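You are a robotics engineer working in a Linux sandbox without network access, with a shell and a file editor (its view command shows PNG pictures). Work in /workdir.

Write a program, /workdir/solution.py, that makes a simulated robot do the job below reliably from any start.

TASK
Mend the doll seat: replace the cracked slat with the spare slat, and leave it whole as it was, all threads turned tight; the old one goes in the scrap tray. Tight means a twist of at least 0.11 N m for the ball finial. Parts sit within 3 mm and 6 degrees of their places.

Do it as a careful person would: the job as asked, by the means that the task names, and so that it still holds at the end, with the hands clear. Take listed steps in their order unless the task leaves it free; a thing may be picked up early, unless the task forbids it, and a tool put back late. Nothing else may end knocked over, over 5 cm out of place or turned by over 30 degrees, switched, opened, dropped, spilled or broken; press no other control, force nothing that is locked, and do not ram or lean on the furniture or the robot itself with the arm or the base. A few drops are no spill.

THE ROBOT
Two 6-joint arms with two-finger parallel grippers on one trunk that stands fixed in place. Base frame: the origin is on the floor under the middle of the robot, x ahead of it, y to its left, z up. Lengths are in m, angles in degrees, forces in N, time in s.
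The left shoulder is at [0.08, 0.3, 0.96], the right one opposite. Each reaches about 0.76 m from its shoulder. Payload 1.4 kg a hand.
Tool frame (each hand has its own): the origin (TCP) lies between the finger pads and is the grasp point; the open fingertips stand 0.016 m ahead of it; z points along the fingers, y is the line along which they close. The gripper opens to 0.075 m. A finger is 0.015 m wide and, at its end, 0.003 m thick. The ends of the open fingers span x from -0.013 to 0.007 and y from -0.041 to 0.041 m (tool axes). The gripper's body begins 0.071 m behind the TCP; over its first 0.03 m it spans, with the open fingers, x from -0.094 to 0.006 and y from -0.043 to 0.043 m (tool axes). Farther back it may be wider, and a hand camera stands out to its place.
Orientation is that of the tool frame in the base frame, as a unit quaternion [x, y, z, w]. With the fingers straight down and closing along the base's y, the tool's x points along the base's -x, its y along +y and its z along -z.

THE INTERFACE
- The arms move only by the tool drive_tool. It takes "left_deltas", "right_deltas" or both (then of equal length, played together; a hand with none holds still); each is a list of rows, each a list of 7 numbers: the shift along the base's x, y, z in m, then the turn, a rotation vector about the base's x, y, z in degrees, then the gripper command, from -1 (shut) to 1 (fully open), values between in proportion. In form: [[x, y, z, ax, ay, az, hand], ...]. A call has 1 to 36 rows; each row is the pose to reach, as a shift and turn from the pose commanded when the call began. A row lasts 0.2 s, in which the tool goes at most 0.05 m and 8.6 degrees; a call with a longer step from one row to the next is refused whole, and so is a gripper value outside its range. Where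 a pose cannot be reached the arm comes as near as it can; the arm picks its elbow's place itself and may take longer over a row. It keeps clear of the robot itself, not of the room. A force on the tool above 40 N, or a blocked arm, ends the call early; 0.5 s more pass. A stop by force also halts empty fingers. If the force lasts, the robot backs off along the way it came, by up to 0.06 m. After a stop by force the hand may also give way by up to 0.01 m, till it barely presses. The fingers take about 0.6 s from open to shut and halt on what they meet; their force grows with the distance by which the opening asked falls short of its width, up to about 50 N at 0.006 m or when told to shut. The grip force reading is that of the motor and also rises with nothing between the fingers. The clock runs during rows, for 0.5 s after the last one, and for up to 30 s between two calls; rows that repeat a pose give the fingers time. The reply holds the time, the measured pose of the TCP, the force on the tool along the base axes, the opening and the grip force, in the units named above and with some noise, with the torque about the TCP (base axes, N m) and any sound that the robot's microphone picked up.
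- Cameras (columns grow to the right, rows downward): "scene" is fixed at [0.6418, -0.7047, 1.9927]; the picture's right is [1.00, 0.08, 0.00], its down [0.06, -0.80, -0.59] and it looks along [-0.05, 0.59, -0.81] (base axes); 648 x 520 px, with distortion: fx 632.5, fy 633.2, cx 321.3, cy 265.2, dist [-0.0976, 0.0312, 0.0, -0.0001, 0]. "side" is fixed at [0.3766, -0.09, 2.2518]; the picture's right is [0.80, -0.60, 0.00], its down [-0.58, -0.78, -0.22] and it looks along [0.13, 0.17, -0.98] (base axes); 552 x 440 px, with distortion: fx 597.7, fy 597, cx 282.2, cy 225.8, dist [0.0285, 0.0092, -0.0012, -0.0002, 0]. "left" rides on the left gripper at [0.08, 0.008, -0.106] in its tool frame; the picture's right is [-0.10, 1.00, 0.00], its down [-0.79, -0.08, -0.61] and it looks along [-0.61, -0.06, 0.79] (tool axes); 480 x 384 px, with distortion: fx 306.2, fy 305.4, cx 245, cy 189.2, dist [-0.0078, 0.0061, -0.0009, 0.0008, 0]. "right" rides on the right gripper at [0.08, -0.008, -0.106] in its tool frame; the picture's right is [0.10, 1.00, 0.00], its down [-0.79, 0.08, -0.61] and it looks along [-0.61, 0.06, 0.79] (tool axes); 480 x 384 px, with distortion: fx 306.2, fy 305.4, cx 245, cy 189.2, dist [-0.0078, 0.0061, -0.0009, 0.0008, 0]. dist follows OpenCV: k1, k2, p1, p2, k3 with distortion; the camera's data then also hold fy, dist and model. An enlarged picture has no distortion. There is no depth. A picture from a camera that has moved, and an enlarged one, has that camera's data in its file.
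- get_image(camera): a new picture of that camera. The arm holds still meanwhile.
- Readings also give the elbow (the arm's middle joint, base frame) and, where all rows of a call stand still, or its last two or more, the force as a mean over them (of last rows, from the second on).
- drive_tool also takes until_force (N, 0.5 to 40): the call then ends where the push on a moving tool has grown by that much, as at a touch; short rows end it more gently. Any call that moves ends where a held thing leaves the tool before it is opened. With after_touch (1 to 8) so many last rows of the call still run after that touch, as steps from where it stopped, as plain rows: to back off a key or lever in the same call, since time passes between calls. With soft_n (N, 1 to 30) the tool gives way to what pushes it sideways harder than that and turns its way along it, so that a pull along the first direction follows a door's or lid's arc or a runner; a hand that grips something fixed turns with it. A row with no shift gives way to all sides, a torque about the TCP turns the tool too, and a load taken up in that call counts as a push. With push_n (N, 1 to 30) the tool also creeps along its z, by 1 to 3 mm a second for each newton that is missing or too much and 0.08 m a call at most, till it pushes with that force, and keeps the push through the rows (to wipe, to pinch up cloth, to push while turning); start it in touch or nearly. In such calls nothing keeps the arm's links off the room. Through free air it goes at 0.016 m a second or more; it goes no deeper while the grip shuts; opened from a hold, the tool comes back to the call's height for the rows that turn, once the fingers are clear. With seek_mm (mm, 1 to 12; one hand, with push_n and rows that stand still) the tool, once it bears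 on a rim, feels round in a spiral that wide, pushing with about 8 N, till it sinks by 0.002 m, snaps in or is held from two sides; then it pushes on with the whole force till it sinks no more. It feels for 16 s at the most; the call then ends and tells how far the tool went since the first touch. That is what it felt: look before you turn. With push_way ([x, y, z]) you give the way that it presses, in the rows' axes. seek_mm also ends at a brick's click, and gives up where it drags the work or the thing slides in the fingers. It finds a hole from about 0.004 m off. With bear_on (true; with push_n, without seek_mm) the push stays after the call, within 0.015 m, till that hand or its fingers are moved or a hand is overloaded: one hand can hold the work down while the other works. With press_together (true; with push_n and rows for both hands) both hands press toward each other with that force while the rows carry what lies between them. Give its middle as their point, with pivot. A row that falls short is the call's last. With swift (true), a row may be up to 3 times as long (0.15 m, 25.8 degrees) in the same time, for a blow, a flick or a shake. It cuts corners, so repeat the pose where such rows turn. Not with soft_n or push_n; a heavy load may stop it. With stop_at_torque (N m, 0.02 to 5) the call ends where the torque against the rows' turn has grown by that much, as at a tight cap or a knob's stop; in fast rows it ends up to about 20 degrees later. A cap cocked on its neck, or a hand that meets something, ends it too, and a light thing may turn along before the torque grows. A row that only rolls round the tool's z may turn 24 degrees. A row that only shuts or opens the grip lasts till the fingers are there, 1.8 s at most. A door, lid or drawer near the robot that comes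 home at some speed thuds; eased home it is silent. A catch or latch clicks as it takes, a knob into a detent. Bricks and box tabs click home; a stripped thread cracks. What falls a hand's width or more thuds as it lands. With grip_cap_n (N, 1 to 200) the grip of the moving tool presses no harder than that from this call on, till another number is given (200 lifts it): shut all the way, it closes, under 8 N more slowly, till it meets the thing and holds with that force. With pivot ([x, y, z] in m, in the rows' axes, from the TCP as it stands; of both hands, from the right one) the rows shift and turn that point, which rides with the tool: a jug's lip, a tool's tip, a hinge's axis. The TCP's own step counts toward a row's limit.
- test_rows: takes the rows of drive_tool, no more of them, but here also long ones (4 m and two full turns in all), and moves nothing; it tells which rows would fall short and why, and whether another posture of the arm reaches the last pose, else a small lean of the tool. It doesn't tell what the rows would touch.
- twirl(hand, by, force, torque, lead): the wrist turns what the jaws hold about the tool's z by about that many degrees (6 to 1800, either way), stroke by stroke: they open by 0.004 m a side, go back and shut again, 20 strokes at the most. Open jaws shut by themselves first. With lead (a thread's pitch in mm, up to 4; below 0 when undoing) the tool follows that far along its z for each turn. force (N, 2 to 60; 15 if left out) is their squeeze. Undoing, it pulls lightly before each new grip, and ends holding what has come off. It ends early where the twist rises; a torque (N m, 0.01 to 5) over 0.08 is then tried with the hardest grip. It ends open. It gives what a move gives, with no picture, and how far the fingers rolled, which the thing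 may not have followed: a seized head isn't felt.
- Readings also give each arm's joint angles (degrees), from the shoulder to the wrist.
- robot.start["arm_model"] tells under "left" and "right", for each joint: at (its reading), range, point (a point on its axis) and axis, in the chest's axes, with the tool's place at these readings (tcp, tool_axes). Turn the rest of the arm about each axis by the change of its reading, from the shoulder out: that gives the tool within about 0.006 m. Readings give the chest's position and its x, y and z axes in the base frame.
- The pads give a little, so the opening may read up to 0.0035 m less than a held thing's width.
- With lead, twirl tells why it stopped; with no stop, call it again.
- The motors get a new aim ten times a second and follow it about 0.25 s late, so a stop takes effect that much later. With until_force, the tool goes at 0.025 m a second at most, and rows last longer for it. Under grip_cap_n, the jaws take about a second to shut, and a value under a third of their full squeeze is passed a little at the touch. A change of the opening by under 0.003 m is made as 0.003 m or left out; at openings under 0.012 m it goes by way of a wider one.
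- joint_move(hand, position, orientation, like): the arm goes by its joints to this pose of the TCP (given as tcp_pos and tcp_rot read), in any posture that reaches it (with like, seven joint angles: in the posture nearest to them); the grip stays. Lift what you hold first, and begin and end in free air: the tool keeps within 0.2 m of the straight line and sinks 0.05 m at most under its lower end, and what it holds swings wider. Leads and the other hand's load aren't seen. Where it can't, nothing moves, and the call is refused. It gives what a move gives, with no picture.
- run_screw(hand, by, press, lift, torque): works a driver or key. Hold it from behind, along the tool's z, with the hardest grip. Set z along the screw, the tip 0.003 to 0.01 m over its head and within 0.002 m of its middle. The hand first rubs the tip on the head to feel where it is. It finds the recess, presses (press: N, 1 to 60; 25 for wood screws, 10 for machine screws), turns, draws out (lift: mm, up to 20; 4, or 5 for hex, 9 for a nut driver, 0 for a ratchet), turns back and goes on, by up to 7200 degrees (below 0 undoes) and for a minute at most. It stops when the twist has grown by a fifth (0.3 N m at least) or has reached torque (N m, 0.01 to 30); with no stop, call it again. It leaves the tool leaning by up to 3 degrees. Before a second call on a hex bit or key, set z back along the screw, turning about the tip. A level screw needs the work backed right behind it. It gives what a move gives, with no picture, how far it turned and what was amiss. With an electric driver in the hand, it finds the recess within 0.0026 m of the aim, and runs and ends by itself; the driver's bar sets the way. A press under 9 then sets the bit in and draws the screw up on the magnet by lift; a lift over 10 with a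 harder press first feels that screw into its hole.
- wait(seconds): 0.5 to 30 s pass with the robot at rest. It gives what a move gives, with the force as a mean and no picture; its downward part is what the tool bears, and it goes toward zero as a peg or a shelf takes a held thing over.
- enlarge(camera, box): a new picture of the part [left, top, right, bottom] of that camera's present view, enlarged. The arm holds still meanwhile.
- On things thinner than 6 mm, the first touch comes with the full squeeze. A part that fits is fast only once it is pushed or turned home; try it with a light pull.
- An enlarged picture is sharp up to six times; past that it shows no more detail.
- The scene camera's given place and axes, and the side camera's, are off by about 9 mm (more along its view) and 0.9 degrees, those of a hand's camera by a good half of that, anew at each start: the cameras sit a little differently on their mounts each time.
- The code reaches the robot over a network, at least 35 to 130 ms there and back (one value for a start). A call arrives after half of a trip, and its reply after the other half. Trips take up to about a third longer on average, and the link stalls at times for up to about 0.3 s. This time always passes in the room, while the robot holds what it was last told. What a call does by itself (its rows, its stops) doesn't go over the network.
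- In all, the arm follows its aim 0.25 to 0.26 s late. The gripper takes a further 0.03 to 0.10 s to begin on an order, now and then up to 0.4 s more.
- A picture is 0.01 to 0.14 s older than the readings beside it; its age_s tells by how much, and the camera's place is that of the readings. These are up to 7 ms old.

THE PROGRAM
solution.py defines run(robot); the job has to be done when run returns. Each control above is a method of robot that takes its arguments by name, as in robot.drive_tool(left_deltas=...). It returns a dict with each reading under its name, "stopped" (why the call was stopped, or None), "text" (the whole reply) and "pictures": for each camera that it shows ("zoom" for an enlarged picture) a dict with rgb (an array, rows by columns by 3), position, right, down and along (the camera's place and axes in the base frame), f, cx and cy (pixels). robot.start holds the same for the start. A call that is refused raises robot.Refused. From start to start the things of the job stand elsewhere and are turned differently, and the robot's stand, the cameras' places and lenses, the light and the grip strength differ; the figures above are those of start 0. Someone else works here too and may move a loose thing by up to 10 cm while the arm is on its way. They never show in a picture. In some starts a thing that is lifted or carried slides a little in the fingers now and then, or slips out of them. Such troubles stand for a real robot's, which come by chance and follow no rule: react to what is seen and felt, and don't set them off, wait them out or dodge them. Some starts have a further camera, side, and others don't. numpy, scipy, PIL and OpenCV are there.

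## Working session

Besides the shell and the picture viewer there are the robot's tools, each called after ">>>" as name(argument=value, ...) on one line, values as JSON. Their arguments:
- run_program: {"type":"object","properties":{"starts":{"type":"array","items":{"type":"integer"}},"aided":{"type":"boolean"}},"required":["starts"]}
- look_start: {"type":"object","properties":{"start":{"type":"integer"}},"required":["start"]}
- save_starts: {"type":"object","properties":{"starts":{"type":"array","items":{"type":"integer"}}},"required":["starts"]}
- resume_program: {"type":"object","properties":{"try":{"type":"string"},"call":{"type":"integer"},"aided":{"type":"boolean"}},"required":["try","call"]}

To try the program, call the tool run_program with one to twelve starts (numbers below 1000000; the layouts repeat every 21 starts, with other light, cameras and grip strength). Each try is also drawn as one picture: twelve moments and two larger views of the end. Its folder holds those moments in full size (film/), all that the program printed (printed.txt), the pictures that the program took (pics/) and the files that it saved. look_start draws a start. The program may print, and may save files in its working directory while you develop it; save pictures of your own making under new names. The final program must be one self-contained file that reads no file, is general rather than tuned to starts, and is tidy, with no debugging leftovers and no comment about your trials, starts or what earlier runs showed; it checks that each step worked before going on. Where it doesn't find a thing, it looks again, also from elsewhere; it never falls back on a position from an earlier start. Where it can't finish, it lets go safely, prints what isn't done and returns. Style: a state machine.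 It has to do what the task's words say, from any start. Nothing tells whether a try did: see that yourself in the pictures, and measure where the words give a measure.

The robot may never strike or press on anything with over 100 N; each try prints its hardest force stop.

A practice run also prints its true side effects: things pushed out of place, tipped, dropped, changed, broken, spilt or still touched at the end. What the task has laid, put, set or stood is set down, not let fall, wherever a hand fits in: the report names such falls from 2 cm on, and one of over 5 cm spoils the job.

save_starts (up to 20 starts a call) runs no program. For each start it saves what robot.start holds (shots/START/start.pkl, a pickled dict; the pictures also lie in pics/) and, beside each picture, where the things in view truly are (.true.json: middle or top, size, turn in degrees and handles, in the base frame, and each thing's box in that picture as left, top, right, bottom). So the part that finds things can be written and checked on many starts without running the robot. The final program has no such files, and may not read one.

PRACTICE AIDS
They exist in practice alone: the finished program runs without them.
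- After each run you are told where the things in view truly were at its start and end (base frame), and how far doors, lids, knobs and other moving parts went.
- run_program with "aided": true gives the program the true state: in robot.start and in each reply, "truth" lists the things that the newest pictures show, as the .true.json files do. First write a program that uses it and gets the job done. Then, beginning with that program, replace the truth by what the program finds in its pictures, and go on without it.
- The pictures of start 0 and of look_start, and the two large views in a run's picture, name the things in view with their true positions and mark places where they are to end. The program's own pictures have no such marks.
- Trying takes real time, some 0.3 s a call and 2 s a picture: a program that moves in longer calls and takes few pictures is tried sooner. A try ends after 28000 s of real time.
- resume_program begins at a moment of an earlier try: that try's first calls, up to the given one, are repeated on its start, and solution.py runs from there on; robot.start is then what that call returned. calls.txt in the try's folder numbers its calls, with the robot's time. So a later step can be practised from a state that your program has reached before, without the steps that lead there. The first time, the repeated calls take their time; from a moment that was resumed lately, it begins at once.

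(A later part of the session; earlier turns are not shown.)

```bash
cd /workdir/dev; cat p5_scene.py
```

```text
# ---------------------------------------------------------------- the things on the table

PITCH, THREAD = 1.0 * MM, 6.1 * MM
BALL, BALL_RADIUS = np.array([0, 0, 0.0191]), 0.0119
STAND_TOP, RIDGE_TOP, PLATE_TOP, POST_TOP, STUD_TOP = 0.009, 0.021, 0.064, 0.166, 0.189
SEAT_TOP = TABLE + 0.211
SEAT_MIDDLE = np.array([0, -0.059, 0])
UPSIDE_DOWN = shift(z=0.034) @ turn(x=180)

SEATED, PARKED, HELD, SCRAPPED = "seated", "parked", "held", "scrapped"
STANDING, LYING = spread(2, 2, 0.2, 0.5, 0.2, 2), spread(2, 2, 2, 2, 2, 2)
GRIPPED, SLIDING = spread(1, 0.5, 1, 1, 1.5, 1), spread(2, 0.5, 2, 1, 3, 1)


def top_grips(*choices):
    """Grips on a bar's faces from either end, each given by mm back from the middle, mm up from the foot, and pitch."""
    return [turn(z=sense) @ shift(-back * MM, 0, up * MM) @ fingers_down(0, pitch)
            for back, up, pitch in choices for sense in (0, 180)]


def under_grips(*choices):
    """The like from below, for the hand that takes a bar over from the other."""
    return [turn(x=180) @ grip for grip in top_grips(*[(-ahead, -up, pitch) for ahead, up, pitch in choices])]


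def edge_grips(middle, thickness):
    """Grips across the edges of a bar that lies on its face; those with its foot to their right come first."""
    tips = shift(0, thickness / 2 - 4.5 * MM, middle) @ turn(x=90)
    return [turn(z=sense) @ tips @ fingers_down(yaw, pitch) @ shift(z=-0.0165)
            for yaw in (0, 180) for pitch in (0, 15, 30) for sense in (0, 180)]


def ball_grip(yaw, pitch, depth=0.009):
    """A grip on a finial with the fingertips this far past the middle of its ball."""
    return shift(*BALL) @ fingers_down(yaw, pitch) @ shift(0.001, 0, depth - 0.016)


@dataclass(eq=False)
class Kind:
    """What the parts of one sort have in common."""

    shape: list
    width: float            # between the pads, held by its faces
    girth: float            # the same, held by its edges
    lying: np.ndarray       # its pose on a surface when it has fallen over
    entry: float            # the height on the seat at which it engages
    depth: float            # how far under that height it has surely gone in
    reach: float            # from its middle to where it engages
    squeeze: float
    offsets: list           # in mm, away from the camera and to its left: where to try in turn
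    lead: np.ndarray        # how it is cocked on its way in
    grips: list = ()
    under: list = ()
    edges: list = ()


SLATS = Kind(back_slat(), width=0.008, girth=0.0208, lying=shift(z=0.004) @ turn(x=90) @ shift(z=-0.017),
             entry=POST_TOP, depth=0.0035, reach=0.062, squeeze=30,
             offsets=[(0, 0), (0, 0), (0, 0.5), (0, -0.5), (0, 0), (0, 0.9), (0, -0.9)],
             lead=shift(-1 * MM, 0, 3 * MM) @ turn(y=2.6),
             grips=top_grips((22, 29, 15), (16, 31, 20), (22, 32.5, 15), (16, 33, 20), (12, 33, 30), (20, 32, 0)),
             under=under_grips((35, 10, 20), (45, 10, 0), (-35, 10, 20)), edges=edge_grips(0.019, 0.008))
RAILS = Kind(top_rail(), width=0.022, girth=0.033, lying=shift(z=0.011) @ turn(x=90) @ shift(z=-0.0165),
             entry=STUD_TOP, depth=0.0035, reach=0.072, squeeze=30,
             offsets=[(0, 0), (-1, 0), (1, 0), (0, 0.8), (0, -0.8), (0, 0), (-2, 0), (2, 0)], lead=np.eye(4),
             grips=top_grips((35, 20.5, 10), (35, 20.5, 20), (30, 20.5, 30)),
             under=under_grips((40, 0, 10), (50, 0, 0), (-40, 0, 20)), edges=edge_grips(0.0165, 0.022))
FINIALS = Kind(ball_finial(), width=0.0238, girth=0.0238, lying=shift(z=BALL_RADIUS) @ turn(y=77) @ shift(*-BALL),
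               entry=STUD_TOP, depth=0.0012, reach=0.0, squeeze=20,
               offsets=[(0, 0), (0.7, 0), (-0.7, 0), (0, 0.5), (0, -0.5), (1.3, 0), (-1.3, 0), (0.6, 0.6), (-0.6, -0.6)],
               lead=shift(-0.5 * MM))
END_GRIPS = top_grips((0, 32, 0), (-20, 32, 0), (-40, 32, 0), (-40, 33, -6), (-46, 32, -3), (-40, 33, -12),
                      (-45, 33, -24), (-45, 33, -36))
SEAT_GRIPS = top_grips((2, 20, 10), (2, 20, 20), (2, 20, 0))


def upright(frame):
    return tilt(frame) < 30


def by_edges(grip):
    return abs(grip[2, 1]) > 0.7


class Missing(Trouble):
    """A thing is not where it was."""

    def __init__(self, thing, where="to be seen"):
        super().__init__(f"the {thing.name} is not {where}")
        self.thing = thing


class Thing(Body):
    """Something that stands on the table."""

    def __init__(self, name, shape, local, sigma=None):
        super().__init__(local, shape, sigma=sigma)
        self.name, self.status, self.known = name, PARKED, False


class Part(Thing):
    """A piece that comes off the seat."""

    def __init__(self, name, kind, home):
        super().__init__(name, kind.shape, home)
        self.kind, self.home = kind, home
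        self.undone, self.tight = 0.0, True

    @property
    def homes(self):
        """Its place in the seat, one and the other way round."""
        return self.home, self.home @ turn(z=180)

    @property
    def at_home(self):
        return self.status == SEATED and abs(self.local[2, 3] - self.home[2, 3]) < 3 * MM

    @property
    def grip(self):
        """The tool's pose on the part while it is held."""
        return inverse(self.local)

    def width(self, grip):
        return self.kind.girth if by_edges(grip) else self.kind.width

    def course(self, home):
        """The two ends of its way in or out, given the lower one."""
        return [home, raised(home, STUD_TOP - self.home[2, 3])]

    def hang(self, status, parent, sigma):
        """Leave the part where it is, but let it go with another body from now on."""
        self.status, self.known = status, True
        self.place(self.world if parent is None else inverse(parent.world) @ self.world, parent, sigma)


class Scene:
    """Where everything is, kept up to date from the hands' cameras."""

    def __init__(self, arms):
        self.arms = arms
        self.seat = Thing("seat", FRAME, on_table(0, 0), spread(3, 3, 0.1, 0.1, 0.1, 2))
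        self.stand = Thing("slat stand", STAND, on_table(0, 0), spread(1, 1, 0.1, 0.1, 0.1, 0.5))
        self.tray = Thing("scrap tray", TRAY, on_table(0, 0), spread(3, 3, 0.1, 0.1, 0.1, 1.5))
        self.slats = [Part(f"{name} slat", SLATS, shift(z=PLATE_TOP + 0.034 * level))
                      for level, name in enumerate(("lowest", "middle", "top"))]
        self.rail = Part("top rail", RAILS, shift(z=POST_TOP))
        self.finials = [Part(f"{name} finial", FINIALS, shift(x, 0, 0.180))
                        for name, x in (("right", -0.072), ("left", 0.072))]
        for part in (*self.slats, self.rail, *self.finials):
            self.put_home(part)
        self.spare = Part("spare slat", SLATS, self.slats[0].home)
        self.parts = [*self.slats, self.rail, *self.finials, self.spare]
        self.work_place = None

    @property
    def things(self):
        """Everything whose place is known, but for what has been scrapped."""
        return [thing for thing in (self.seat, self.stand, self.tray, *self.parts)
                if (self.seat if thing.status == SEATED else thing).known and thing.status != SCRAPPED]

    @property
    def lost(self):
        return [thing for thing in (self.stand, self.seat, self.tray, *self.parts) if not thing.known]

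    def group(self, root):
        return [root] + [part for part in self.parts if part.parent is root]

    def held(self, arm):
        return [part for part in self.parts if part.parent is arm.body]

    def on_seat(self, part):
        return inverse(self.seat.world) @ part.world

    def engaged(self, part):
        """Whether the part is in its grooves or on its studs."""
        frame = self.on_seat(part)
        inline = np.linalg.norm(frame[:2, 3] - part.home[:2, 3]) < 8 * MM and upright(frame)
        return inline and -5 * MM < frame[2, 3] - part.home[2, 3] and frame[2, 3] < STUD_TOP + 3 * MM

    def put_home(self, part, height=None):
        """Note that the part is in the seat: in its place, or at this height over it."""
        part.status, part.known = SEATED, True
        local = part.home if height is None else raised(part.home, height - part.home[2, 3])
        rise = 2.0 if part.kind is FINIALS else 0.5
        part.place(local, self.seat, spread(0.3, 0.3, rise, 0.3, 0.3, 0.3))

    def put_aside(self, part):
        """Note that the part stands or lies where it is."""
        frame = part.world
        x, y = carry(inverse(self.stand.world), frame[:3, 3])[:2]
        level = on_table(*frame[:2, 3], heading(frame)) @ shift(z=STAND_TOP * (abs(x) < 0.11 and abs(y) < 0.14))
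        stands = upright(frame) and abs(frame[2, 3] - level[2, 3]) < 0.012
        if stands:
            part.place(level)
        elif part.kind is FINIALS and not upright(frame):
            axis = turn(z=np.arctan2(frame[1, 2], frame[0, 2]) / DEG) @ turn(y=tilt(frame))
            part.place(shift(*carry(frame, BALL)) @ axis @ shift(*-BALL))
        part.hang(PARKED, None, STANDING if stands else LYING)

    def lose(self, thing):
        """Note that the thing has to be looked for."""
        if thing.status == HELD:
            thing.hang(PARKED, None, LYING)
        thing.known = False

    def clearance(self, tool, opening, load=(), ignore=()):
        """The gap that the hand at this pose, with its (part, grip) load, leaves to everything else."""
        pieces = hand_bodies(tool, opening)
        lowest = min(carry(piece.world, solid.points)[:, 2].min() for piece in pieces for solid in piece.shape)
        skipped = [part for part, _ in load] + list(ignore)
        pieces += [Body(inverse(grip), part.shape, pieces[0]) for part, grip in load]
        return min(0.04 if lowest > TABLE - 2 * MM else lowest - TABLE, clearance(pieces, [Body(np.eye(4), TRUNK)]),
                   clearance(pieces + [Body(tool, FOREARM)], [thing for thing in self.things if thing not in skipped]))

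    # ---- keeping track

    @staticmethod
    def best_fit(trials, bodies, target, enough=2.0, rate=None):
        """Run trials, each of which sets up and gives a fit, and keep the one that suits the target best."""
        before, best = [(body, body.local) for body in bodies], None
        for trial in trials:
            for body, local in before:
                body.local = local
            fit = trial()
            found, expected = fit.support(*target)
            score = rate(found, expected) if rate else fit.score(target) + 0.3 * fit.score()
            if best is None or score > best[0]:
                best = score, fit, found, expected, [body.local for body in bodies]
            if found >= enough * expected and best[1] is fit:
                break
        for body, local in zip(bodies, best[4]):
            body.local = local
        return best[1:4]

    def look(self, arm, target, details=(), blur=8.0, loose=None):
        """Fit the hand and the things to a new picture, and to enlargements round (body, point, zoom) details.

        A loose part is one that may have swivelled between the pads."""
        shot, things, hand = arm.shoot(), self.things, arm.body
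        for other in self.arms:
            other.body.sigma = None
        hand.place(arm.tool, sigma=arm.uncertainty())
        for thing in things:
            if thing.status == PARKED:
                thing.expected = thing.local
        views, bodies = [shot.view(hand)], things + [hand]
        for other in self.arms:
            views[0].screens += [] if other is arm else hand_bodies(other.tool, other.opening)
        before = [body.local for body in bodies]

        def trial(x, y, width):
            hand.local = hand.expected @ shift(x, y)
            return Fit(views, things, width)

        def swivel(gripped, angle):
            loose.place(shift(z=0.008) @ turn(y=angle) @ shift(z=-0.008) @ gripped, hand, SLIDING)
            return Fit(views, things, 5.0)

        starts = [(0, 0, blur), (0, 0, 4.0), (0, 0, 24.0)]
        starts += [(0.012 * x, 0.012 * y, 10.0) for x, y in ((0, 1), (0, -1), (1, 0), (-1, 0))]
        fit, found, expected = self.best_fit([partial(trial, *start) for start in starts], bodies,
                                             self.group(target), 0.75)
        if expected >= 12 and found < 0.45 * expected:
            show(fit, self, arm)  # dev
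            for body, local in zip(bodies, before):
                body.local = local
            raise Missing(target)
        if loose:
            self.best_fit([partial(swivel, loose.local, angle) for angle in (0, 6, -6, 12, -12, 20, -20)], bodies, [loose])
            loose.expected = loose.local
        if details:
            boxes = [views[0].box(carry(body.world, point), zoom) for body, point, zoom in details]
            fit = Fit(views + [arm.shoot(box).view(hand) for box in boxes], things, 5.0)
        arm.believe(hand.world, shot.angles)
        show(fit, self, arm)  # dev
        return fit

    def apart(self, part, fit):
        """The held part's pose on the seat by these pictures, allowing that the seat may have been lifted along."""
        seat, hand = self.seat, part.parent
        before = [(body, body.local, body.sigma) for body in (*self.group(seat), hand, part)]
        seat.place(seat.local, sigma=spread(6, 6, 6, 4, 4, 3))
        hand.sigma = None
        Fit(fit.views, self.group(seat) + [part], 10.0)
        result = self.on_seat(part)
        for body, local, sigma in before:
            body.local, body.sigma = local, sigma
        return result

    # ---- searching

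    def views(self, shots):
        """These pictures, each hung on a tool of its own that carries what the hand holds."""
        views = [shot.view(shot.tool()) for shot in shots]
        for shot, view in zip(shots, views):
            view.screens += [Body(part.local, part.shape, view.camera.parent) for part in self.held(shot.arm)]
        return views

    def resting(self):
        return [thing for thing in self.things if thing.status != HELD]

    def fits_in(self, part, frame):
        """Whether nothing else takes up the room that the part would need in this pose."""
        others = [other for other in self.resting() if other is not part] + [Body(self.seat.world, UNDER_SEAT)]
        lowest = min(carry(frame, solid.points)[:, 2].min() for solid in part.shape)
        return lowest > TABLE - 6 * MM and clearance([Body(frame, part.shape)], others) > -4 * MM

    def settle(self, root, views, options, sigma, least, share):
        """Try a thing at these (pose, view) options; gives the best fit, if enough of the thing's edges show in it."""
        group, usual, small = self.group(root), root.sigma, root in self.parts
        shown = group + self.resting()
        bodies = shown + [view.camera.parent for view in views]
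        before = [body.local for body in bodies]

        def trial(frame, view):
            root.place(frame, sigma=sigma)
            fit = Fit([view], shown, 8.0 if small else 16.0)
            if not small:
                return fit
            return Fit([other for other in views if other is view or other.shows(root.world[:3, 3])], shown, 9.0)

        def rate(found, expected):
            return found - 0.7 * expected if found >= least and self.fits_in(root, root.world) else -np.inf

        trials = [partial(trial, *option) for option in options]
        fit, found, expected = self.best_fit(trials, bodies, group, rate=rate if small else None)
        note("find", root.name, found, expected, len(fit.views), (root.world[:3, 3] * 1e3).round(), round(tilt(root.world)), round(heading(root.world)))  # dev
        root.known = found >= max(least, share * expected) and (not small or self.fits_in(root, root.world))
        if not root.known:
            for body, local in zip(bodies, before):
                body.local = local
        root.place(root.local, sigma=usual)
        return fit if root.known else None

    def likely(self, root, views, rests, count):
        """The (pose, view) options that suit the colours best, for a thing that rests like one of these frames."""
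        options, others, last = [], self.resting(), root.local
        for root.local in rests:
            options += [(*guess, view) for view in views for guess in guesses(view, root, self.group(root), others, 3)]
        root.local = last
        taken = Body(self.seat.world, UNDER_SEAT if self.seat.known else ())
        options = [option for option in options if clearance([Body(option[1], root.shape)], [taken]) > -6 * MM]
        return [option[1:] for option in sorted(options, key=lambda option: -option[0])[:count]]

    def find(self, thing, shots):
        """Search these pictures for the seat, the stand or the tray; tells whether it is there."""
        views = self.views(shots)
        options = self.likely(thing, views, [on_table(0, 0)], 8)
        fit = self.settle(thing, views, options, spread(25, 25, 0.1, 0.1, 0.1, 12), 50, 0.6)
        if fit:
            shot = shots[views.index(fit.views[0])]
            shot.arm.believe(fit.views[0].camera.parent.world, shot.angles)
        return thing.known

    def find_part(self, part, shots):
        """Search these pictures for a part that is back in the seat, or stands or lies somewhere."""
        views = self.views(shots)
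        if self.find_in_seat(part, views):
            return True
        if part.kind is FINIALS:
            options = self.ball_options(views)
        else:
            floors = [on_table(0, 0) @ shift(z=height) for height in (0, STAND_TOP, RIDGE_TOP, PLATE_TOP)]
            options = self.likely(part, views, floors[:2], 4)
            options += self.likely(part, views, [floor @ part.kind.lying for floor in floors[:1] + floors[2:]], 8)
        if options and self.settle(part, views, options, spread(8, 8, 8, 8, 8, 8), 20, 0.65):
            self.put_aside(part)
        return part.known

    def find_in_seat(self, part, views):
        if any(other.status == SEATED and other.home is part.home for other in self.parts):
            return False
        home = self.seat.world @ part.home
        rises = [THREAD, THREAD / 3] if part.kind is FINIALS else [0, part.kind.entry - part.home[2, 3]]
        nearest = min(views, key=lambda view: np.linalg.norm(view.project(home[:3, 3]) - view.middle))
        options = [(raised(home, rise), nearest) for rise in rises]
        if self.settle(part, views, options, spread(1, 1, 4, 1, 2, 1), 20, 0.7):
            self.put_home(part, max(part.home[2, 3], self.on_seat(part)[2, 3]))
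            if part.kind is FINIALS:
                part.undone, part.tight = min(part.local[2, 3] - part.home[2, 3], THREAD), False
        return part.known

    def ball_options(self, views):
        """(pose, view) options for a finial that stands or lies where these pictures show something round."""
        balls = [(*guess, view) for view in views for floor in (STAND_TOP / 2, PLATE_TOP)
                 for guess in ball_guesses(view, self.resting(), BALL_RADIUS, TABLE + floor + BALL_RADIUS, 2)]
        rests = [np.eye(4)] + [turn(z=yaw) @ pose(matrix=FINIALS.lying[:3, :3]) for yaw in range(0, 360, 60)]
        return [(shift(*ball) @ rest @ shift(*-BALL), view)
                for _, ball, view in sorted(balls, key=lambda ball: -ball[0])[:4] for rest in rests]

    def adjust(self, shots, blur):
        """Make the arms' errors and the places of the large things agree with all these pictures."""
        roots, sightings = [thing for thing in (self.seat, self.stand, self.tray) if thing.known], []
        for shot in shots:
            tool, before = shot.tool(), [(thing, thing.local) for thing in self.things]
            fit = Fit([shot.view(tool)], self.things, blur)
            for root in roots:
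                found, expected = fit.support(*self.group(root))
                if found >= max(40, 0.65 * expected):
                    sightings.append((shot, root, inverse(root.world) @ tool.world))
            for thing, local in before:
                thing.local = local
        arms, frames = list(dict.fromkeys(shot.arm for shot in shots)), [root.local for root in roots]

        def misfit(values):
            errors, moves = values[:9 * len(arms)].reshape(-1, 9), values[9 * len(arms):].reshape(-1, 3)
            for arm, error in zip(arms, errors):
                error = arm.likely_errors @ error
                arm.error, arm.offset = error[:6], error[6:]
            for root, frame, (x, y, yaw) in zip(roots, frames, moves):
                root.local = frame @ shift(0.03 * x, 0.03 * y) @ turn(z=6 * yaw)
            return np.concatenate([values] + [gap(shot.arm.forward(shot.angles)[0], root.world @ tool)
                                              / spread(3, 3, 3, 0.6, 0.6, 0.6) for shot, root, tool in sightings])

        unknowns = np.zeros(9 * len(arms) + 3 * len(roots))
        result = least_squares(misfit, unknowns, loss="soft_l1", f_scale=2, max_nfev=12)
        misfit(result.x)
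        covariance = np.linalg.inv(result.jac.T @ result.jac)
        for at, arm in zip(range(0, 99, 9), arms):
            arm.doubt = arm.likely_errors @ covariance[at:at + 9, at:at + 9] @ arm.likely_errors.T
        note("adjust", len(sightings), round(result.cost, 1))  # dev
```

```bash
cd /workdir/dev; cat p4_arm.py; cat dims.py
```

```text
# ---------------------------------------------------------------- the arms

JOINTS = [0, 1, 3, 4, 5, 6]
STIFFNESS = np.array([80.0, 80.0, 80.0, 10.0, 10.0, 10.0])
PLAY = np.array([0.2, 0.03, 0.08, 0.0, 0.13, 0.06]) * DEG
USUAL_LAG = np.array([[0.4, 1.25, 0.85, 1.15, 1.05, 1.0], [-0.35, -1.65, -1.3, -1.2, -1.0, -1.05]]) * DEG
FULL_OPENING = 0.075
FINGERTIP = np.array([0.0062, 0.0015, 0.0155])


class Trouble(Exception):
    """A step did not work out."""


class Chain:
    """An arm's kinematics, from the model that the robot gives."""

    def __init__(self, start, side):
        model, chest = start["arm_model"][side], np.array(start["chest position"])
        self.zero = np.radians(model["at"])[JOINTS]
        self.limits = np.radians(model["range"])[JOINTS]
        self.points = np.array(model["point"])[JOINTS] + chest
        axes = np.array(model["axis"])[JOINTS]
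        self.axes = axes / np.linalg.norm(axes, axis=1, keepdims=True)
        self.tip = pose(np.array(model["tcp"]) + chest,
                        Rotation.from_matrix(np.array(model["tool_axes"]).T).as_matrix())

    def forward(self, angles):
        """The tool's pose and its Jacobian."""
        frame, axes, points = np.eye(4), [], []
        for axis, point, angle in zip(self.axes, self.points, angles - self.zero):
            axes.append(frame[:3, :3] @ axis)
            points.append(carry(frame, point))
            spin = rotation(axis * angle)
            frame = frame @ pose(point - spin @ point, spin)
        frame = frame @ self.tip
        return frame, np.vstack([np.cross(axes, frame[:3, 3] - np.array(points)).T, np.transpose(axes)])

    def solve(self, goal, seed=None):
        """Joint angles for a tool pose, or None."""
        if seed is None:
            seed = self.zero.copy()
            out = goal[:3, 3] - self.points[0]
            swing = np.arctan2(out[1], out[0])
            seed[0] = swing * self.axes[0, 2]
            seed[5] = wrap(heading(goal) + 180 - swing / DEG) * DEG * np.sign(self.axes[5, 2])
        angles = seed.copy()
        for _ in range(30):
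            frame, jacobian = self.forward(angles)
            miss = gap(frame, goal)
            if np.linalg.norm(miss) < 1e-6:
                return angles
            step = np.linalg.solve(jacobian.T @ jacobian + 1e-6 * np.eye(6), jacobian.T @ miss)
            angles = angles + step * min(1, 0.4 / np.abs(step).max())
        return None

    def room(self, angles):
        """Degrees left to the nearest joint limit."""
        if angles is None:
            return -90.0
        return np.minimum(angles - self.limits[:, 0], self.limits[:, 1] - angles).min() / DEG


class Link:
    """The robot and its latest readings."""

    def __init__(self, robot):
        self.robot, self.readings = robot, robot.start

    def call(self, name, **arguments):
        try:
            reply = getattr(self.robot, name)(**arguments)
        except self.robot.Refused as refusal:
            raise Trouble(f"{name} was refused: {refusal}") from refusal
        if "left_tcp_pos" in reply:
            self.readings = reply
        return reply

    def picture(self, camera, box=None):
        if box is None:
            return self.robot.get_image(camera=camera)["pictures"][camera]
        return self.robot.enlarge(camera=camera, box=[int(round(v)) for v in box])["pictures"]["zoom"]


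class Arm:
    """Moves one hand by its true pose: allows for the joints' friction and for what its camera saw of their error."""

    def __init__(self, link, side):
        self.link, self.side = link, side
        self.chain = Chain(link.robot.start, side)
        self.error, self.offset, self.slack = np.zeros(6), np.zeros(3), np.zeros(6)
        tie = np.block([[np.eye(6), np.zeros((6, 3))], [-self.chain.forward(self.chain.zero)[1][:3], np.eye(3)]])
        self.likely_errors = tie * np.r_[np.array([1, 1, 1.5, 3, 2.5, 2.5]) * DEG, np.full(3, 6 * MM)]
        self.doubt = self.likely_errors @ self.likely_errors.T
        self.seen_at = self.motors()
        self.lag = USUAL_LAG.copy()
        self.aim = self.motors()
        self.grip = 1.0
        picture = link.robot.start["pictures"][side]
        self.mount = inverse(self.chain.forward(self.aim)[0]) @ camera_pose(picture)
        self.neutral, self.calibrated = None, False
        self.body = Body(self.tool)
        self.kick = np.full((2, 6), 1.3)

    def reading(self, name):
        return self.link.readings[f"{self.side}_{name}"]

    @property
    def opening(self):
        return self.reading("opening")

    def motors(self):
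        """The motors' angles, refined by the finer reading of the tool's pose."""
        angles = np.radians(self.reading("joint angles"))[JOINTS]
        frame, jacobian = self.chain.forward(angles)
        read = pose(self.reading("tcp_pos"), Rotation.from_quat(self.reading("tcp_rot")).as_matrix())
        trust = np.repeat([1 / 1e-4, 1 / 6e-4], 3)
        system = np.vstack([jacobian * trust[:, None], np.eye(6) / 5e-4])
        return angles + np.linalg.lstsq(system, np.r_[gap(frame, read) * trust, np.zeros(6)], rcond=None)[0]

    def joints(self):
        return self.motors() + self.slack

    def forward(self, angles):
        """The tool's true pose and its Jacobian."""
        frame, jacobian = self.chain.forward(angles + self.error)
        return shift(*self.offset) @ frame, jacobian

    @property
    def tool(self):
        return self.forward(self.joints())[0]

    def jacobian(self, point):
        """How each joint shifts and turns a thing at this point that goes with the hand."""
        frame, jacobian = self.forward(self.joints())
        jacobian[:3] += np.cross(jacobian[3:].T, point - frame[:3, 3]).T
        return jacobian

    def believe(self, tool, angles):
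        """Take this as the tool's true pose at these angles, and share the surprise out among the arm's errors."""
        travel = min(1.0, np.abs(angles - self.seen_at).max() / (30 * DEG)) + 0.02
        self.doubt += travel * np.diag(np.r_[np.full(6, 0.25 * DEG), np.full(3, 2.5 * MM)] ** 2)
        self.seen_at = angles
        for _ in range(3):
            frame, jacobian = self.forward(angles)
            effect = np.c_[jacobian, np.eye(6, 3)]
            gain = self.doubt @ effect.T @ np.linalg.inv(effect @ self.doubt @ effect.T + 1e-9 * np.eye(6))
            change = gain @ gap(frame, tool)
            self.error, self.offset = self.error + change[:6], self.offset + change[6:]
        self.doubt -= gain @ effect @ self.doubt

    def uncertainty(self):
        """How far off the tool may be before a look."""
        return spread(4, 4, 4, 1, 1, 1) + np.repeat([0, np.sqrt(np.trace(self.doubt[3:6, 3:6]) / 3)], 3)

    def angles_for(self, tool, seed=None):
        angles = self.chain.solve(shift(*-self.offset) @ tool, None if seed is None else seed + self.error)
        return None if angles is None else angles - self.error

    def room(self, tool):
        return self.chain.room(self.angles_for(tool))

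    def at_ease(self, tool):
        """Whether the arm reaches this pose well inside its limits and with its elbow bent."""
        angles = self.angles_for(tool)
        return self.chain.room(angles) > 5 and angles[2] > 50 * DEG

    def send(self, aims, **options):
        """Play a list of motor aims, split into rows and calls that the robot accepts."""
        aims = [np.clip(aim, self.chain.limits[:, 0] + 0.2 * DEG, self.chain.limits[:, 1] - 0.2 * DEG) for aim in aims]
        rows, last = [], self.aim
        for aim in aims:
            step = gap(self.chain.forward(last)[0], self.chain.forward(aim)[0])
            count = int(max(np.linalg.norm(step[:3]) / 0.04, np.linalg.norm(step[3:]) / (7.8 * DEG))) + 1
            rows += [last + (aim - last) * (i + 1) / count for i in range(count)]
            last = aim
        while rows:
            batch, rows = rows[:36], rows[36:]
            begin = self.chain.forward(self.aim)[0]
            steps = [gap(begin, self.chain.forward(aim)[0]) for aim in batch]
            deltas = [[*map(float, step[:3]), *map(float, step[3:] / DEG), float(self.grip)] for step in steps]
            reply = self.link.call("drive_tool", **{f"{self.side}_deltas": deltas}, **options)
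            self.aim = batch[-1]
            stopped = reply["stopped"] or next((reply[key] for key in reply if "out of reach" in key), None)
            if stopped:
                self.anchor()
                return stopped
        return None

    def anchor(self):
        """Make the commanded pose a known one again."""
        self.aim = self.motors()
        frame = self.chain.forward(self.aim)[0]
        try:
            self.link.call("joint_move", hand=self.side, position=frame[:3, 3].tolist(),
                           orientation=Rotation.from_matrix(frame[:3, :3]).as_quat().tolist(),
                           like=list(self.reading("joint angles")))
        except Trouble as trouble:
            print(trouble)

    def follow(self, path, rest=1, **options):
        """Take the motors through these angles, each aimed ahead by its friction."""
        last, ahead = self.joints(), self.aim - self.joints()
        way, run, aims = np.zeros(6), np.zeros(6), []
        mark = last.copy()
        for index, angles in enumerate(path):
            coming = path[min(index + 2, len(path) - 1)] - mark
            now = np.where(np.abs(coming) > 0.12 * DEG, np.sign(coming), way)
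            run = np.where(now == way, run, 0) + np.abs(angles - last)
            way = now
            mark = np.where(way * (angles - mark) > 0, angles, mark)
            ahead = np.where(way > 0, self.lag[0] + PLAY, np.where(way < 0, self.lag[1] - PLAY, ahead))
            if not aims and np.abs(last + ahead - self.aim).max() > 0.5 * DEG:
                aims.append(0.2 * self.aim + 0.8 * (last + ahead))
            aims.append(np.where(way == 0, self.aim, angles + ahead))
            last = angles
        stopped = self.send(aims + aims[-1:] * rest, **options)
        self.slack = np.where(way == 0, self.slack, -way * PLAY)
        if not stopped:
            seen = self.aim - self.motors()
            for row, sign in enumerate((1, -1)):
                usable = (way == sign) & (run > 0.6 * DEG) & (np.abs(seen / USUAL_LAG[row] - 1) < 0.7)
                self.lag[row, usable] += 0.35 * (seen - self.lag[row])[usable]
        return stopped

    def bear(self, path, press, ease):
        """Go on from the first of these angles through the others while pressing down; ease takes the press off again."""
        middle, half = self.lag.mean(0), (self.lag[0] - self.lag[1]) / 2
        aims = []
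        for angles, motion in zip(path, np.gradient(path, axis=0)):
            load = -press * self.chain.forward(angles)[1][2] / STIFFNESS
            way = np.clip(motion / (0.05 * DEG) + np.clip(load / half, -1, 1), -1, 1)
            aims.append(angles + middle + way * half + load)
        stopped = self.send(aims + aims[-1:] + [path[-1] + middle] * ease)
        if stopped:
            raise Trouble(f"the {self.side} arm was stopped: {stopped}")

    def plan(self, goals, speed, angles=None, turn_speed=38.0):
        """Motor angles, one set for each row, along straight lines through these tool poses."""
        angles, path = self.joints() if angles is None else angles, []
        frame = self.forward(angles)[0]
        for goal in goals:
            step = gap(frame, goal)
            seconds = max(np.linalg.norm(step[:3]) / speed, np.linalg.norm(step[3:]) / DEG / turn_speed)
            count = max(1, int(np.ceil(seconds / 0.2)))
            parts = list(np.arange(1, count + 1) / count)
            if count > 2 and goal is goals[-1]:
                parts.insert(-1, 1 - 0.3 / count)
            for part in parts:
                angles = self.angles_for(moved(frame, step * part), angles)
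                if self.chain.room(angles) < -1.0:
                    raise Trouble(f"the {self.side} arm cannot reach {moved(frame, step * part)[:3, 3].round(3)}")
                path.append(angles)
            frame = goal
        return path

    def go(self, path, **options):
        stopped = self.follow(path, **options)
        if stopped:
            raise Trouble(f"the {self.side} arm was stopped: {stopped}")

    def move(self, *goals, speed=0.1, **options):
        self.go(self.plan(goals, speed), **options)

    def nudge(self, change):
        """Step the motors by a fraction of their friction's width, with pulses of one row."""
        goal, middle, half = self.motors() + change, self.lag.mean(0), (self.lag[0] - self.lag[1]) / 2
        for _ in range(6):
            before = self.motors()
            left = np.where(change != 0, goal - before, 0)
            active = np.abs(left) > 0.035 * DEG
            if not active.any():
                break
            which = (left[active] < 0).astype(int), np.nonzero(active)[0]
            pulse = np.zeros(6)
            pulse[active] = (np.sign(left) * half)[active] * (self.kick[which] + 1.6 * np.sqrt(np.abs(left[active]) / DEG))
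            self.send([np.where(active, before, goal) + middle + pulse, goal + middle])
            share = (self.motors() - before)[active] / left[active]
            self.kick[which] = np.clip(self.kick[which] + 0.2 * np.clip(0.8 - share, -1.5, 1), 0.5, 2.4)

    def sink(self, depth, push=np.zeros(6)):
        """Lower the tool by the shoulder alone, so that no other joint breaks loose but those that push it aside."""
        angles, half = self.motors(), (self.lag[0] - self.lag[1]) / 2
        change = -depth / self.chain.forward(angles)[1][2, 1]
        parts = np.array([0, 0] * bool(push.any()) + [0, 0.35, 0.7, 1, 1])
        aims = np.tile(angles + self.lag.mean(0) + push + half * np.clip(push / (0.2 * DEG), -1, 1), (len(parts), 1))
        aims[:, 1] = angles[1] + self.lag[int(change < 0), 1] + change * parts
        self.send(aims)

    def touch_down(self, steps=6):
        """Lower the hand till it, or what it holds, rests on something."""
        for _ in range(steps):
            height = self.tool[2, 3]
            self.sink(7 * MM)
            note("sink", round((height - self.tool[2, 3]) * 1e3, 1))  # dev
            if height - self.tool[2, 3] < 3.5 * MM:
                return self.relax()
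        raise Trouble(f"the {self.side} hand finds nothing to rest on")

    def relax(self):
        """Stop pressing on whatever the hand bears against."""
        self.send([self.motors() + self.lag.mean(0)] * 2)

    def permits(self, tools):
        """Whether the robot would let the hand go through these poses, with room for the joints' lag."""
        begin = self.chain.forward(self.aim)[0]
        solved = [self.angles_for(tool) for tool in tools]
        if min(map(self.chain.room, solved)) < 2:
            return False
        steps = [gap(begin, shift(-0.005, 0, -0.008) @ self.chain.forward(angles)[0]) for angles in solved]
        deltas = [[*map(float, step[:3]), *map(float, step[3:] / DEG), float(self.grip)] for step in steps]
        return "fall short" not in self.link.call("test_rows", **{f"{self.side}_deltas": deltas})["text"]

    def set_opening(self, width, **options):
        self.grip = float(np.clip(2 * width / FULL_OPENING - 1, -1, 1))
        self.send([self.aim] * 2, **options)

    def close(self, force):
        self.grip = -1.0
        self.send([self.aim] * 3, grip_cap_n=float(force))
        return self.opening

    def shoot(self, box=None):
        return Shot(self, self.joints(), self.opening, self.link.picture(self.side, box))

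    def calibrate(self, shots):
        """Find where the camera sits on the hand from the two open fingertips, if both show clearly."""
        views = [shot.view(Body(np.eye(4))) for shot in shots]
        brightest = np.max([view.rgb for view in views], axis=(0, 3))
        half, rays = np.mean([shot.opening for shot in shots]) / 2 + FINGERTIP[1], []
        for side in (-1, 1):
            tip = find_tip(brightest, views[0].project([FINGERTIP[0], side * half, FINGERTIP[2]]))
            if tip is None:
                return
            rays.append(views[0].rays(tip)[0])
        reach = np.linalg.lstsq(np.c_[-rays[0], rays[1]], [0, 2 * half, 0], rcond=None)[0]
        place = FINGERTIP * [1, 0, 1] - (reach[0] * rays[0] + reach[1] * rays[1]) / 2
        if np.linalg.norm(place - self.mount[:3, 3]) < 0.02:
            self.mount[:3, 3], self.neutral = place, np.median([view.neutral for view in views], axis=0)
            self.calibrated = True


class Shot(namedtuple("Shot", "arm angles opening picture")):
    """A picture from a hand's camera and how the arm stood."""

    def tool(self):
        return Body(self.arm.forward(self.angles)[0], sigma=self.arm.uncertainty())

    def view(self, tool):
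        """The picture, hung on a body that stands for the tool."""
        screens = hand_pieces(tool, self.opening) + [Body(np.eye(4), TRUNK)]
        return View(self.picture, Body(self.arm.mount, parent=tool), self.arm.neutral, screens)


def hand_pieces(tool, opening):
    fingers = [Body(shift(y=side * opening / 2), FINGERS[side], tool) for side in (-1, 1)]
    return fingers + [Body(np.eye(4), PALM, tool)]


def hand_bodies(frame, opening):
    """A whole hand with its tool at this pose; the first body stands for the tool."""
    tool = Body(frame, WRIST)
    return [tool, *hand_pieces(tool, opening)]


def camera_pose(picture):
    axes = np.c_[picture["right"], picture["down"], picture["along"]]
    return pose(picture["position"], Rotation.from_matrix(axes).as_matrix())


def find_tip(brightness, near, reach=36):
    """The top of the dark finger that enters a window of the picture from below."""
    u, v = np.round(near).astype(int) - reach
    window = cv2.resize(brightness[v:v + 2 * reach, u:u + 2 * reach], None, fx=4, fy=4, interpolation=cv2.INTER_CUBIC)
    dark, bright = np.percentile(window[-20:], 8), np.median(window[:60])
    labels = cv2.connectedComponents((window < (dark + bright) / 2).astype(np.uint8))[1]
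    counts = np.bincount(labels[-1])[1:]
    if bright < 1.5 * dark or not counts.any():
        return None
    rows, columns = np.nonzero(labels == counts.argmax() + 1)
    top = rows.min()
    if top < 8:
        return None
    return np.array([(columns[rows < top + 5].mean() + 0.5) / 4 - 0.5 + u, top / 4 - 0.5 + v])

def seat_frame():
    """The seat without its loose parts. Origin: on the table between the posts; y points to the back."""
    solids = [block((-82, 82), (-131, 13), (52, 64), WOOD, 1.0)]
    for side in (-1, 1):
        solids += [block((side * 66, side * 80), (-10.9, 10.9), (62, 166), GREEN),
                   block((side * 58.1, side * 80), (-10.9, 10.9), (0, 54), GREEN),
                   turned([(3, 165), (3, 189)], STEEL, x=side * 72, sides=12)]
        solids += [block((side * 58.1, side * 66), (lip * 4.6, lip * 10.9), (62, 166), GREEN) for lip in (-1, 1)]
    return solids


def top_rail():
    bar = [(i * x, k * y, z) for i, k, z in product((-1, 1), (-1, 1), (0, 14)) for x, y in ((84, 9), (82, 11))]
    crest = plate([(41.5 * x, 33 - 19 * x * x) for x in np.linspace(-1, 1, 13)], 4, GREEN)
    return [Solid(bar, GREEN), crest] + [turned([(3.6, 13.9), (3.6, 14.03)], HOLE, x=x) for x in (-72, 72)]


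def back_slat():
    tabs = [block((side * 57.7, side * 65.5), (-4, 4), (0, 34), GREEN) for side in (-1, 1)]
    cuts = np.linspace(-1, 1, 7)
    return tabs + [plate([(57.7 * x, z) for x in ends for z in (8.7, 29.5 - 5.1 * x * x)], 4, GREEN)
                   for ends in zip(cuts, cuts[1:])]


def ball_finial():
    ball = [(11.95 * np.sin(a), 19.1 - 11.95 * np.cos(a)) for a in np.linspace(0.3, np.pi - 0.1, 12)]
    return [turned(profile, IVORY) for profile in (ball, [(7.9, 0), (7.9, 4.4), (6, 5.9)], [(6, 4.4), (6, 10)])]


def slat_stand():
    ridges = [block((-72, 72), (slot + side * 4.6, slot + side * 12.5), (8, 21), WOOD)
              for slot in (-90, -30, 30, 90) for side in (-1, 1)]
    return [block((-110, 110), (-140, 140), (0, 9), WOOD)] + ridges


def scrap_tray():
    solids = [block((-100, 100), (-75, 75), (0, 4), RED)]
    for side in (-1, 1):
        solids += [block((side * 97, side * 100), (-75, 75), (0, 35), RED),
                   block((-100, 100), (side * 72, side * 75), (0, 35), RED)]
    return solids


def finger(side):
    """One finger in tool axes, with its pad at y = 0."""
    sections = [(16.5, -6, 3.5), (-8, -25, 8), (-36, -49, 15.5), (-48, -68, 19), (-55, -95, 21), (-72, -95, 25)]
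    rings = [[(x, side * y, z) for x in (back, 7) for y in (-0.3, thickness)] for z, back, thickness in sections]
    return [Solid(lower + upper, HAND) for lower, upper in zip(rings, rings[1:])]


FRAME, STAND, TRAY = seat_frame(), slat_stand(), scrap_tray()
FINGERS = {side: finger(side) for side in (-1, 1)}
PALM = [block((-94, 9), (-45, 45), (-110, -64), HAND)]
WRIST = [block((9, 70), (-20, 20), (-130, -112), HAND), block((70, 106), (-27, 27), (-136, -97), HAND),
         turned([(32, -110), (32, -135)], HAND, x=-44, sides=8), turned([(62, -135), (62, -215)], HAND, x=-44, sides=8)]
FOREARM = [turned([(85, -130), (85, -215)], HAND, x=-44, sides=12)]
UNDER_SEAT = [block((-80, 80), (-129, 11), (0, 58), WOOD)]
TRUNK = [block((-100, 140), (-450, 450), (840, 920), HAND)]
```

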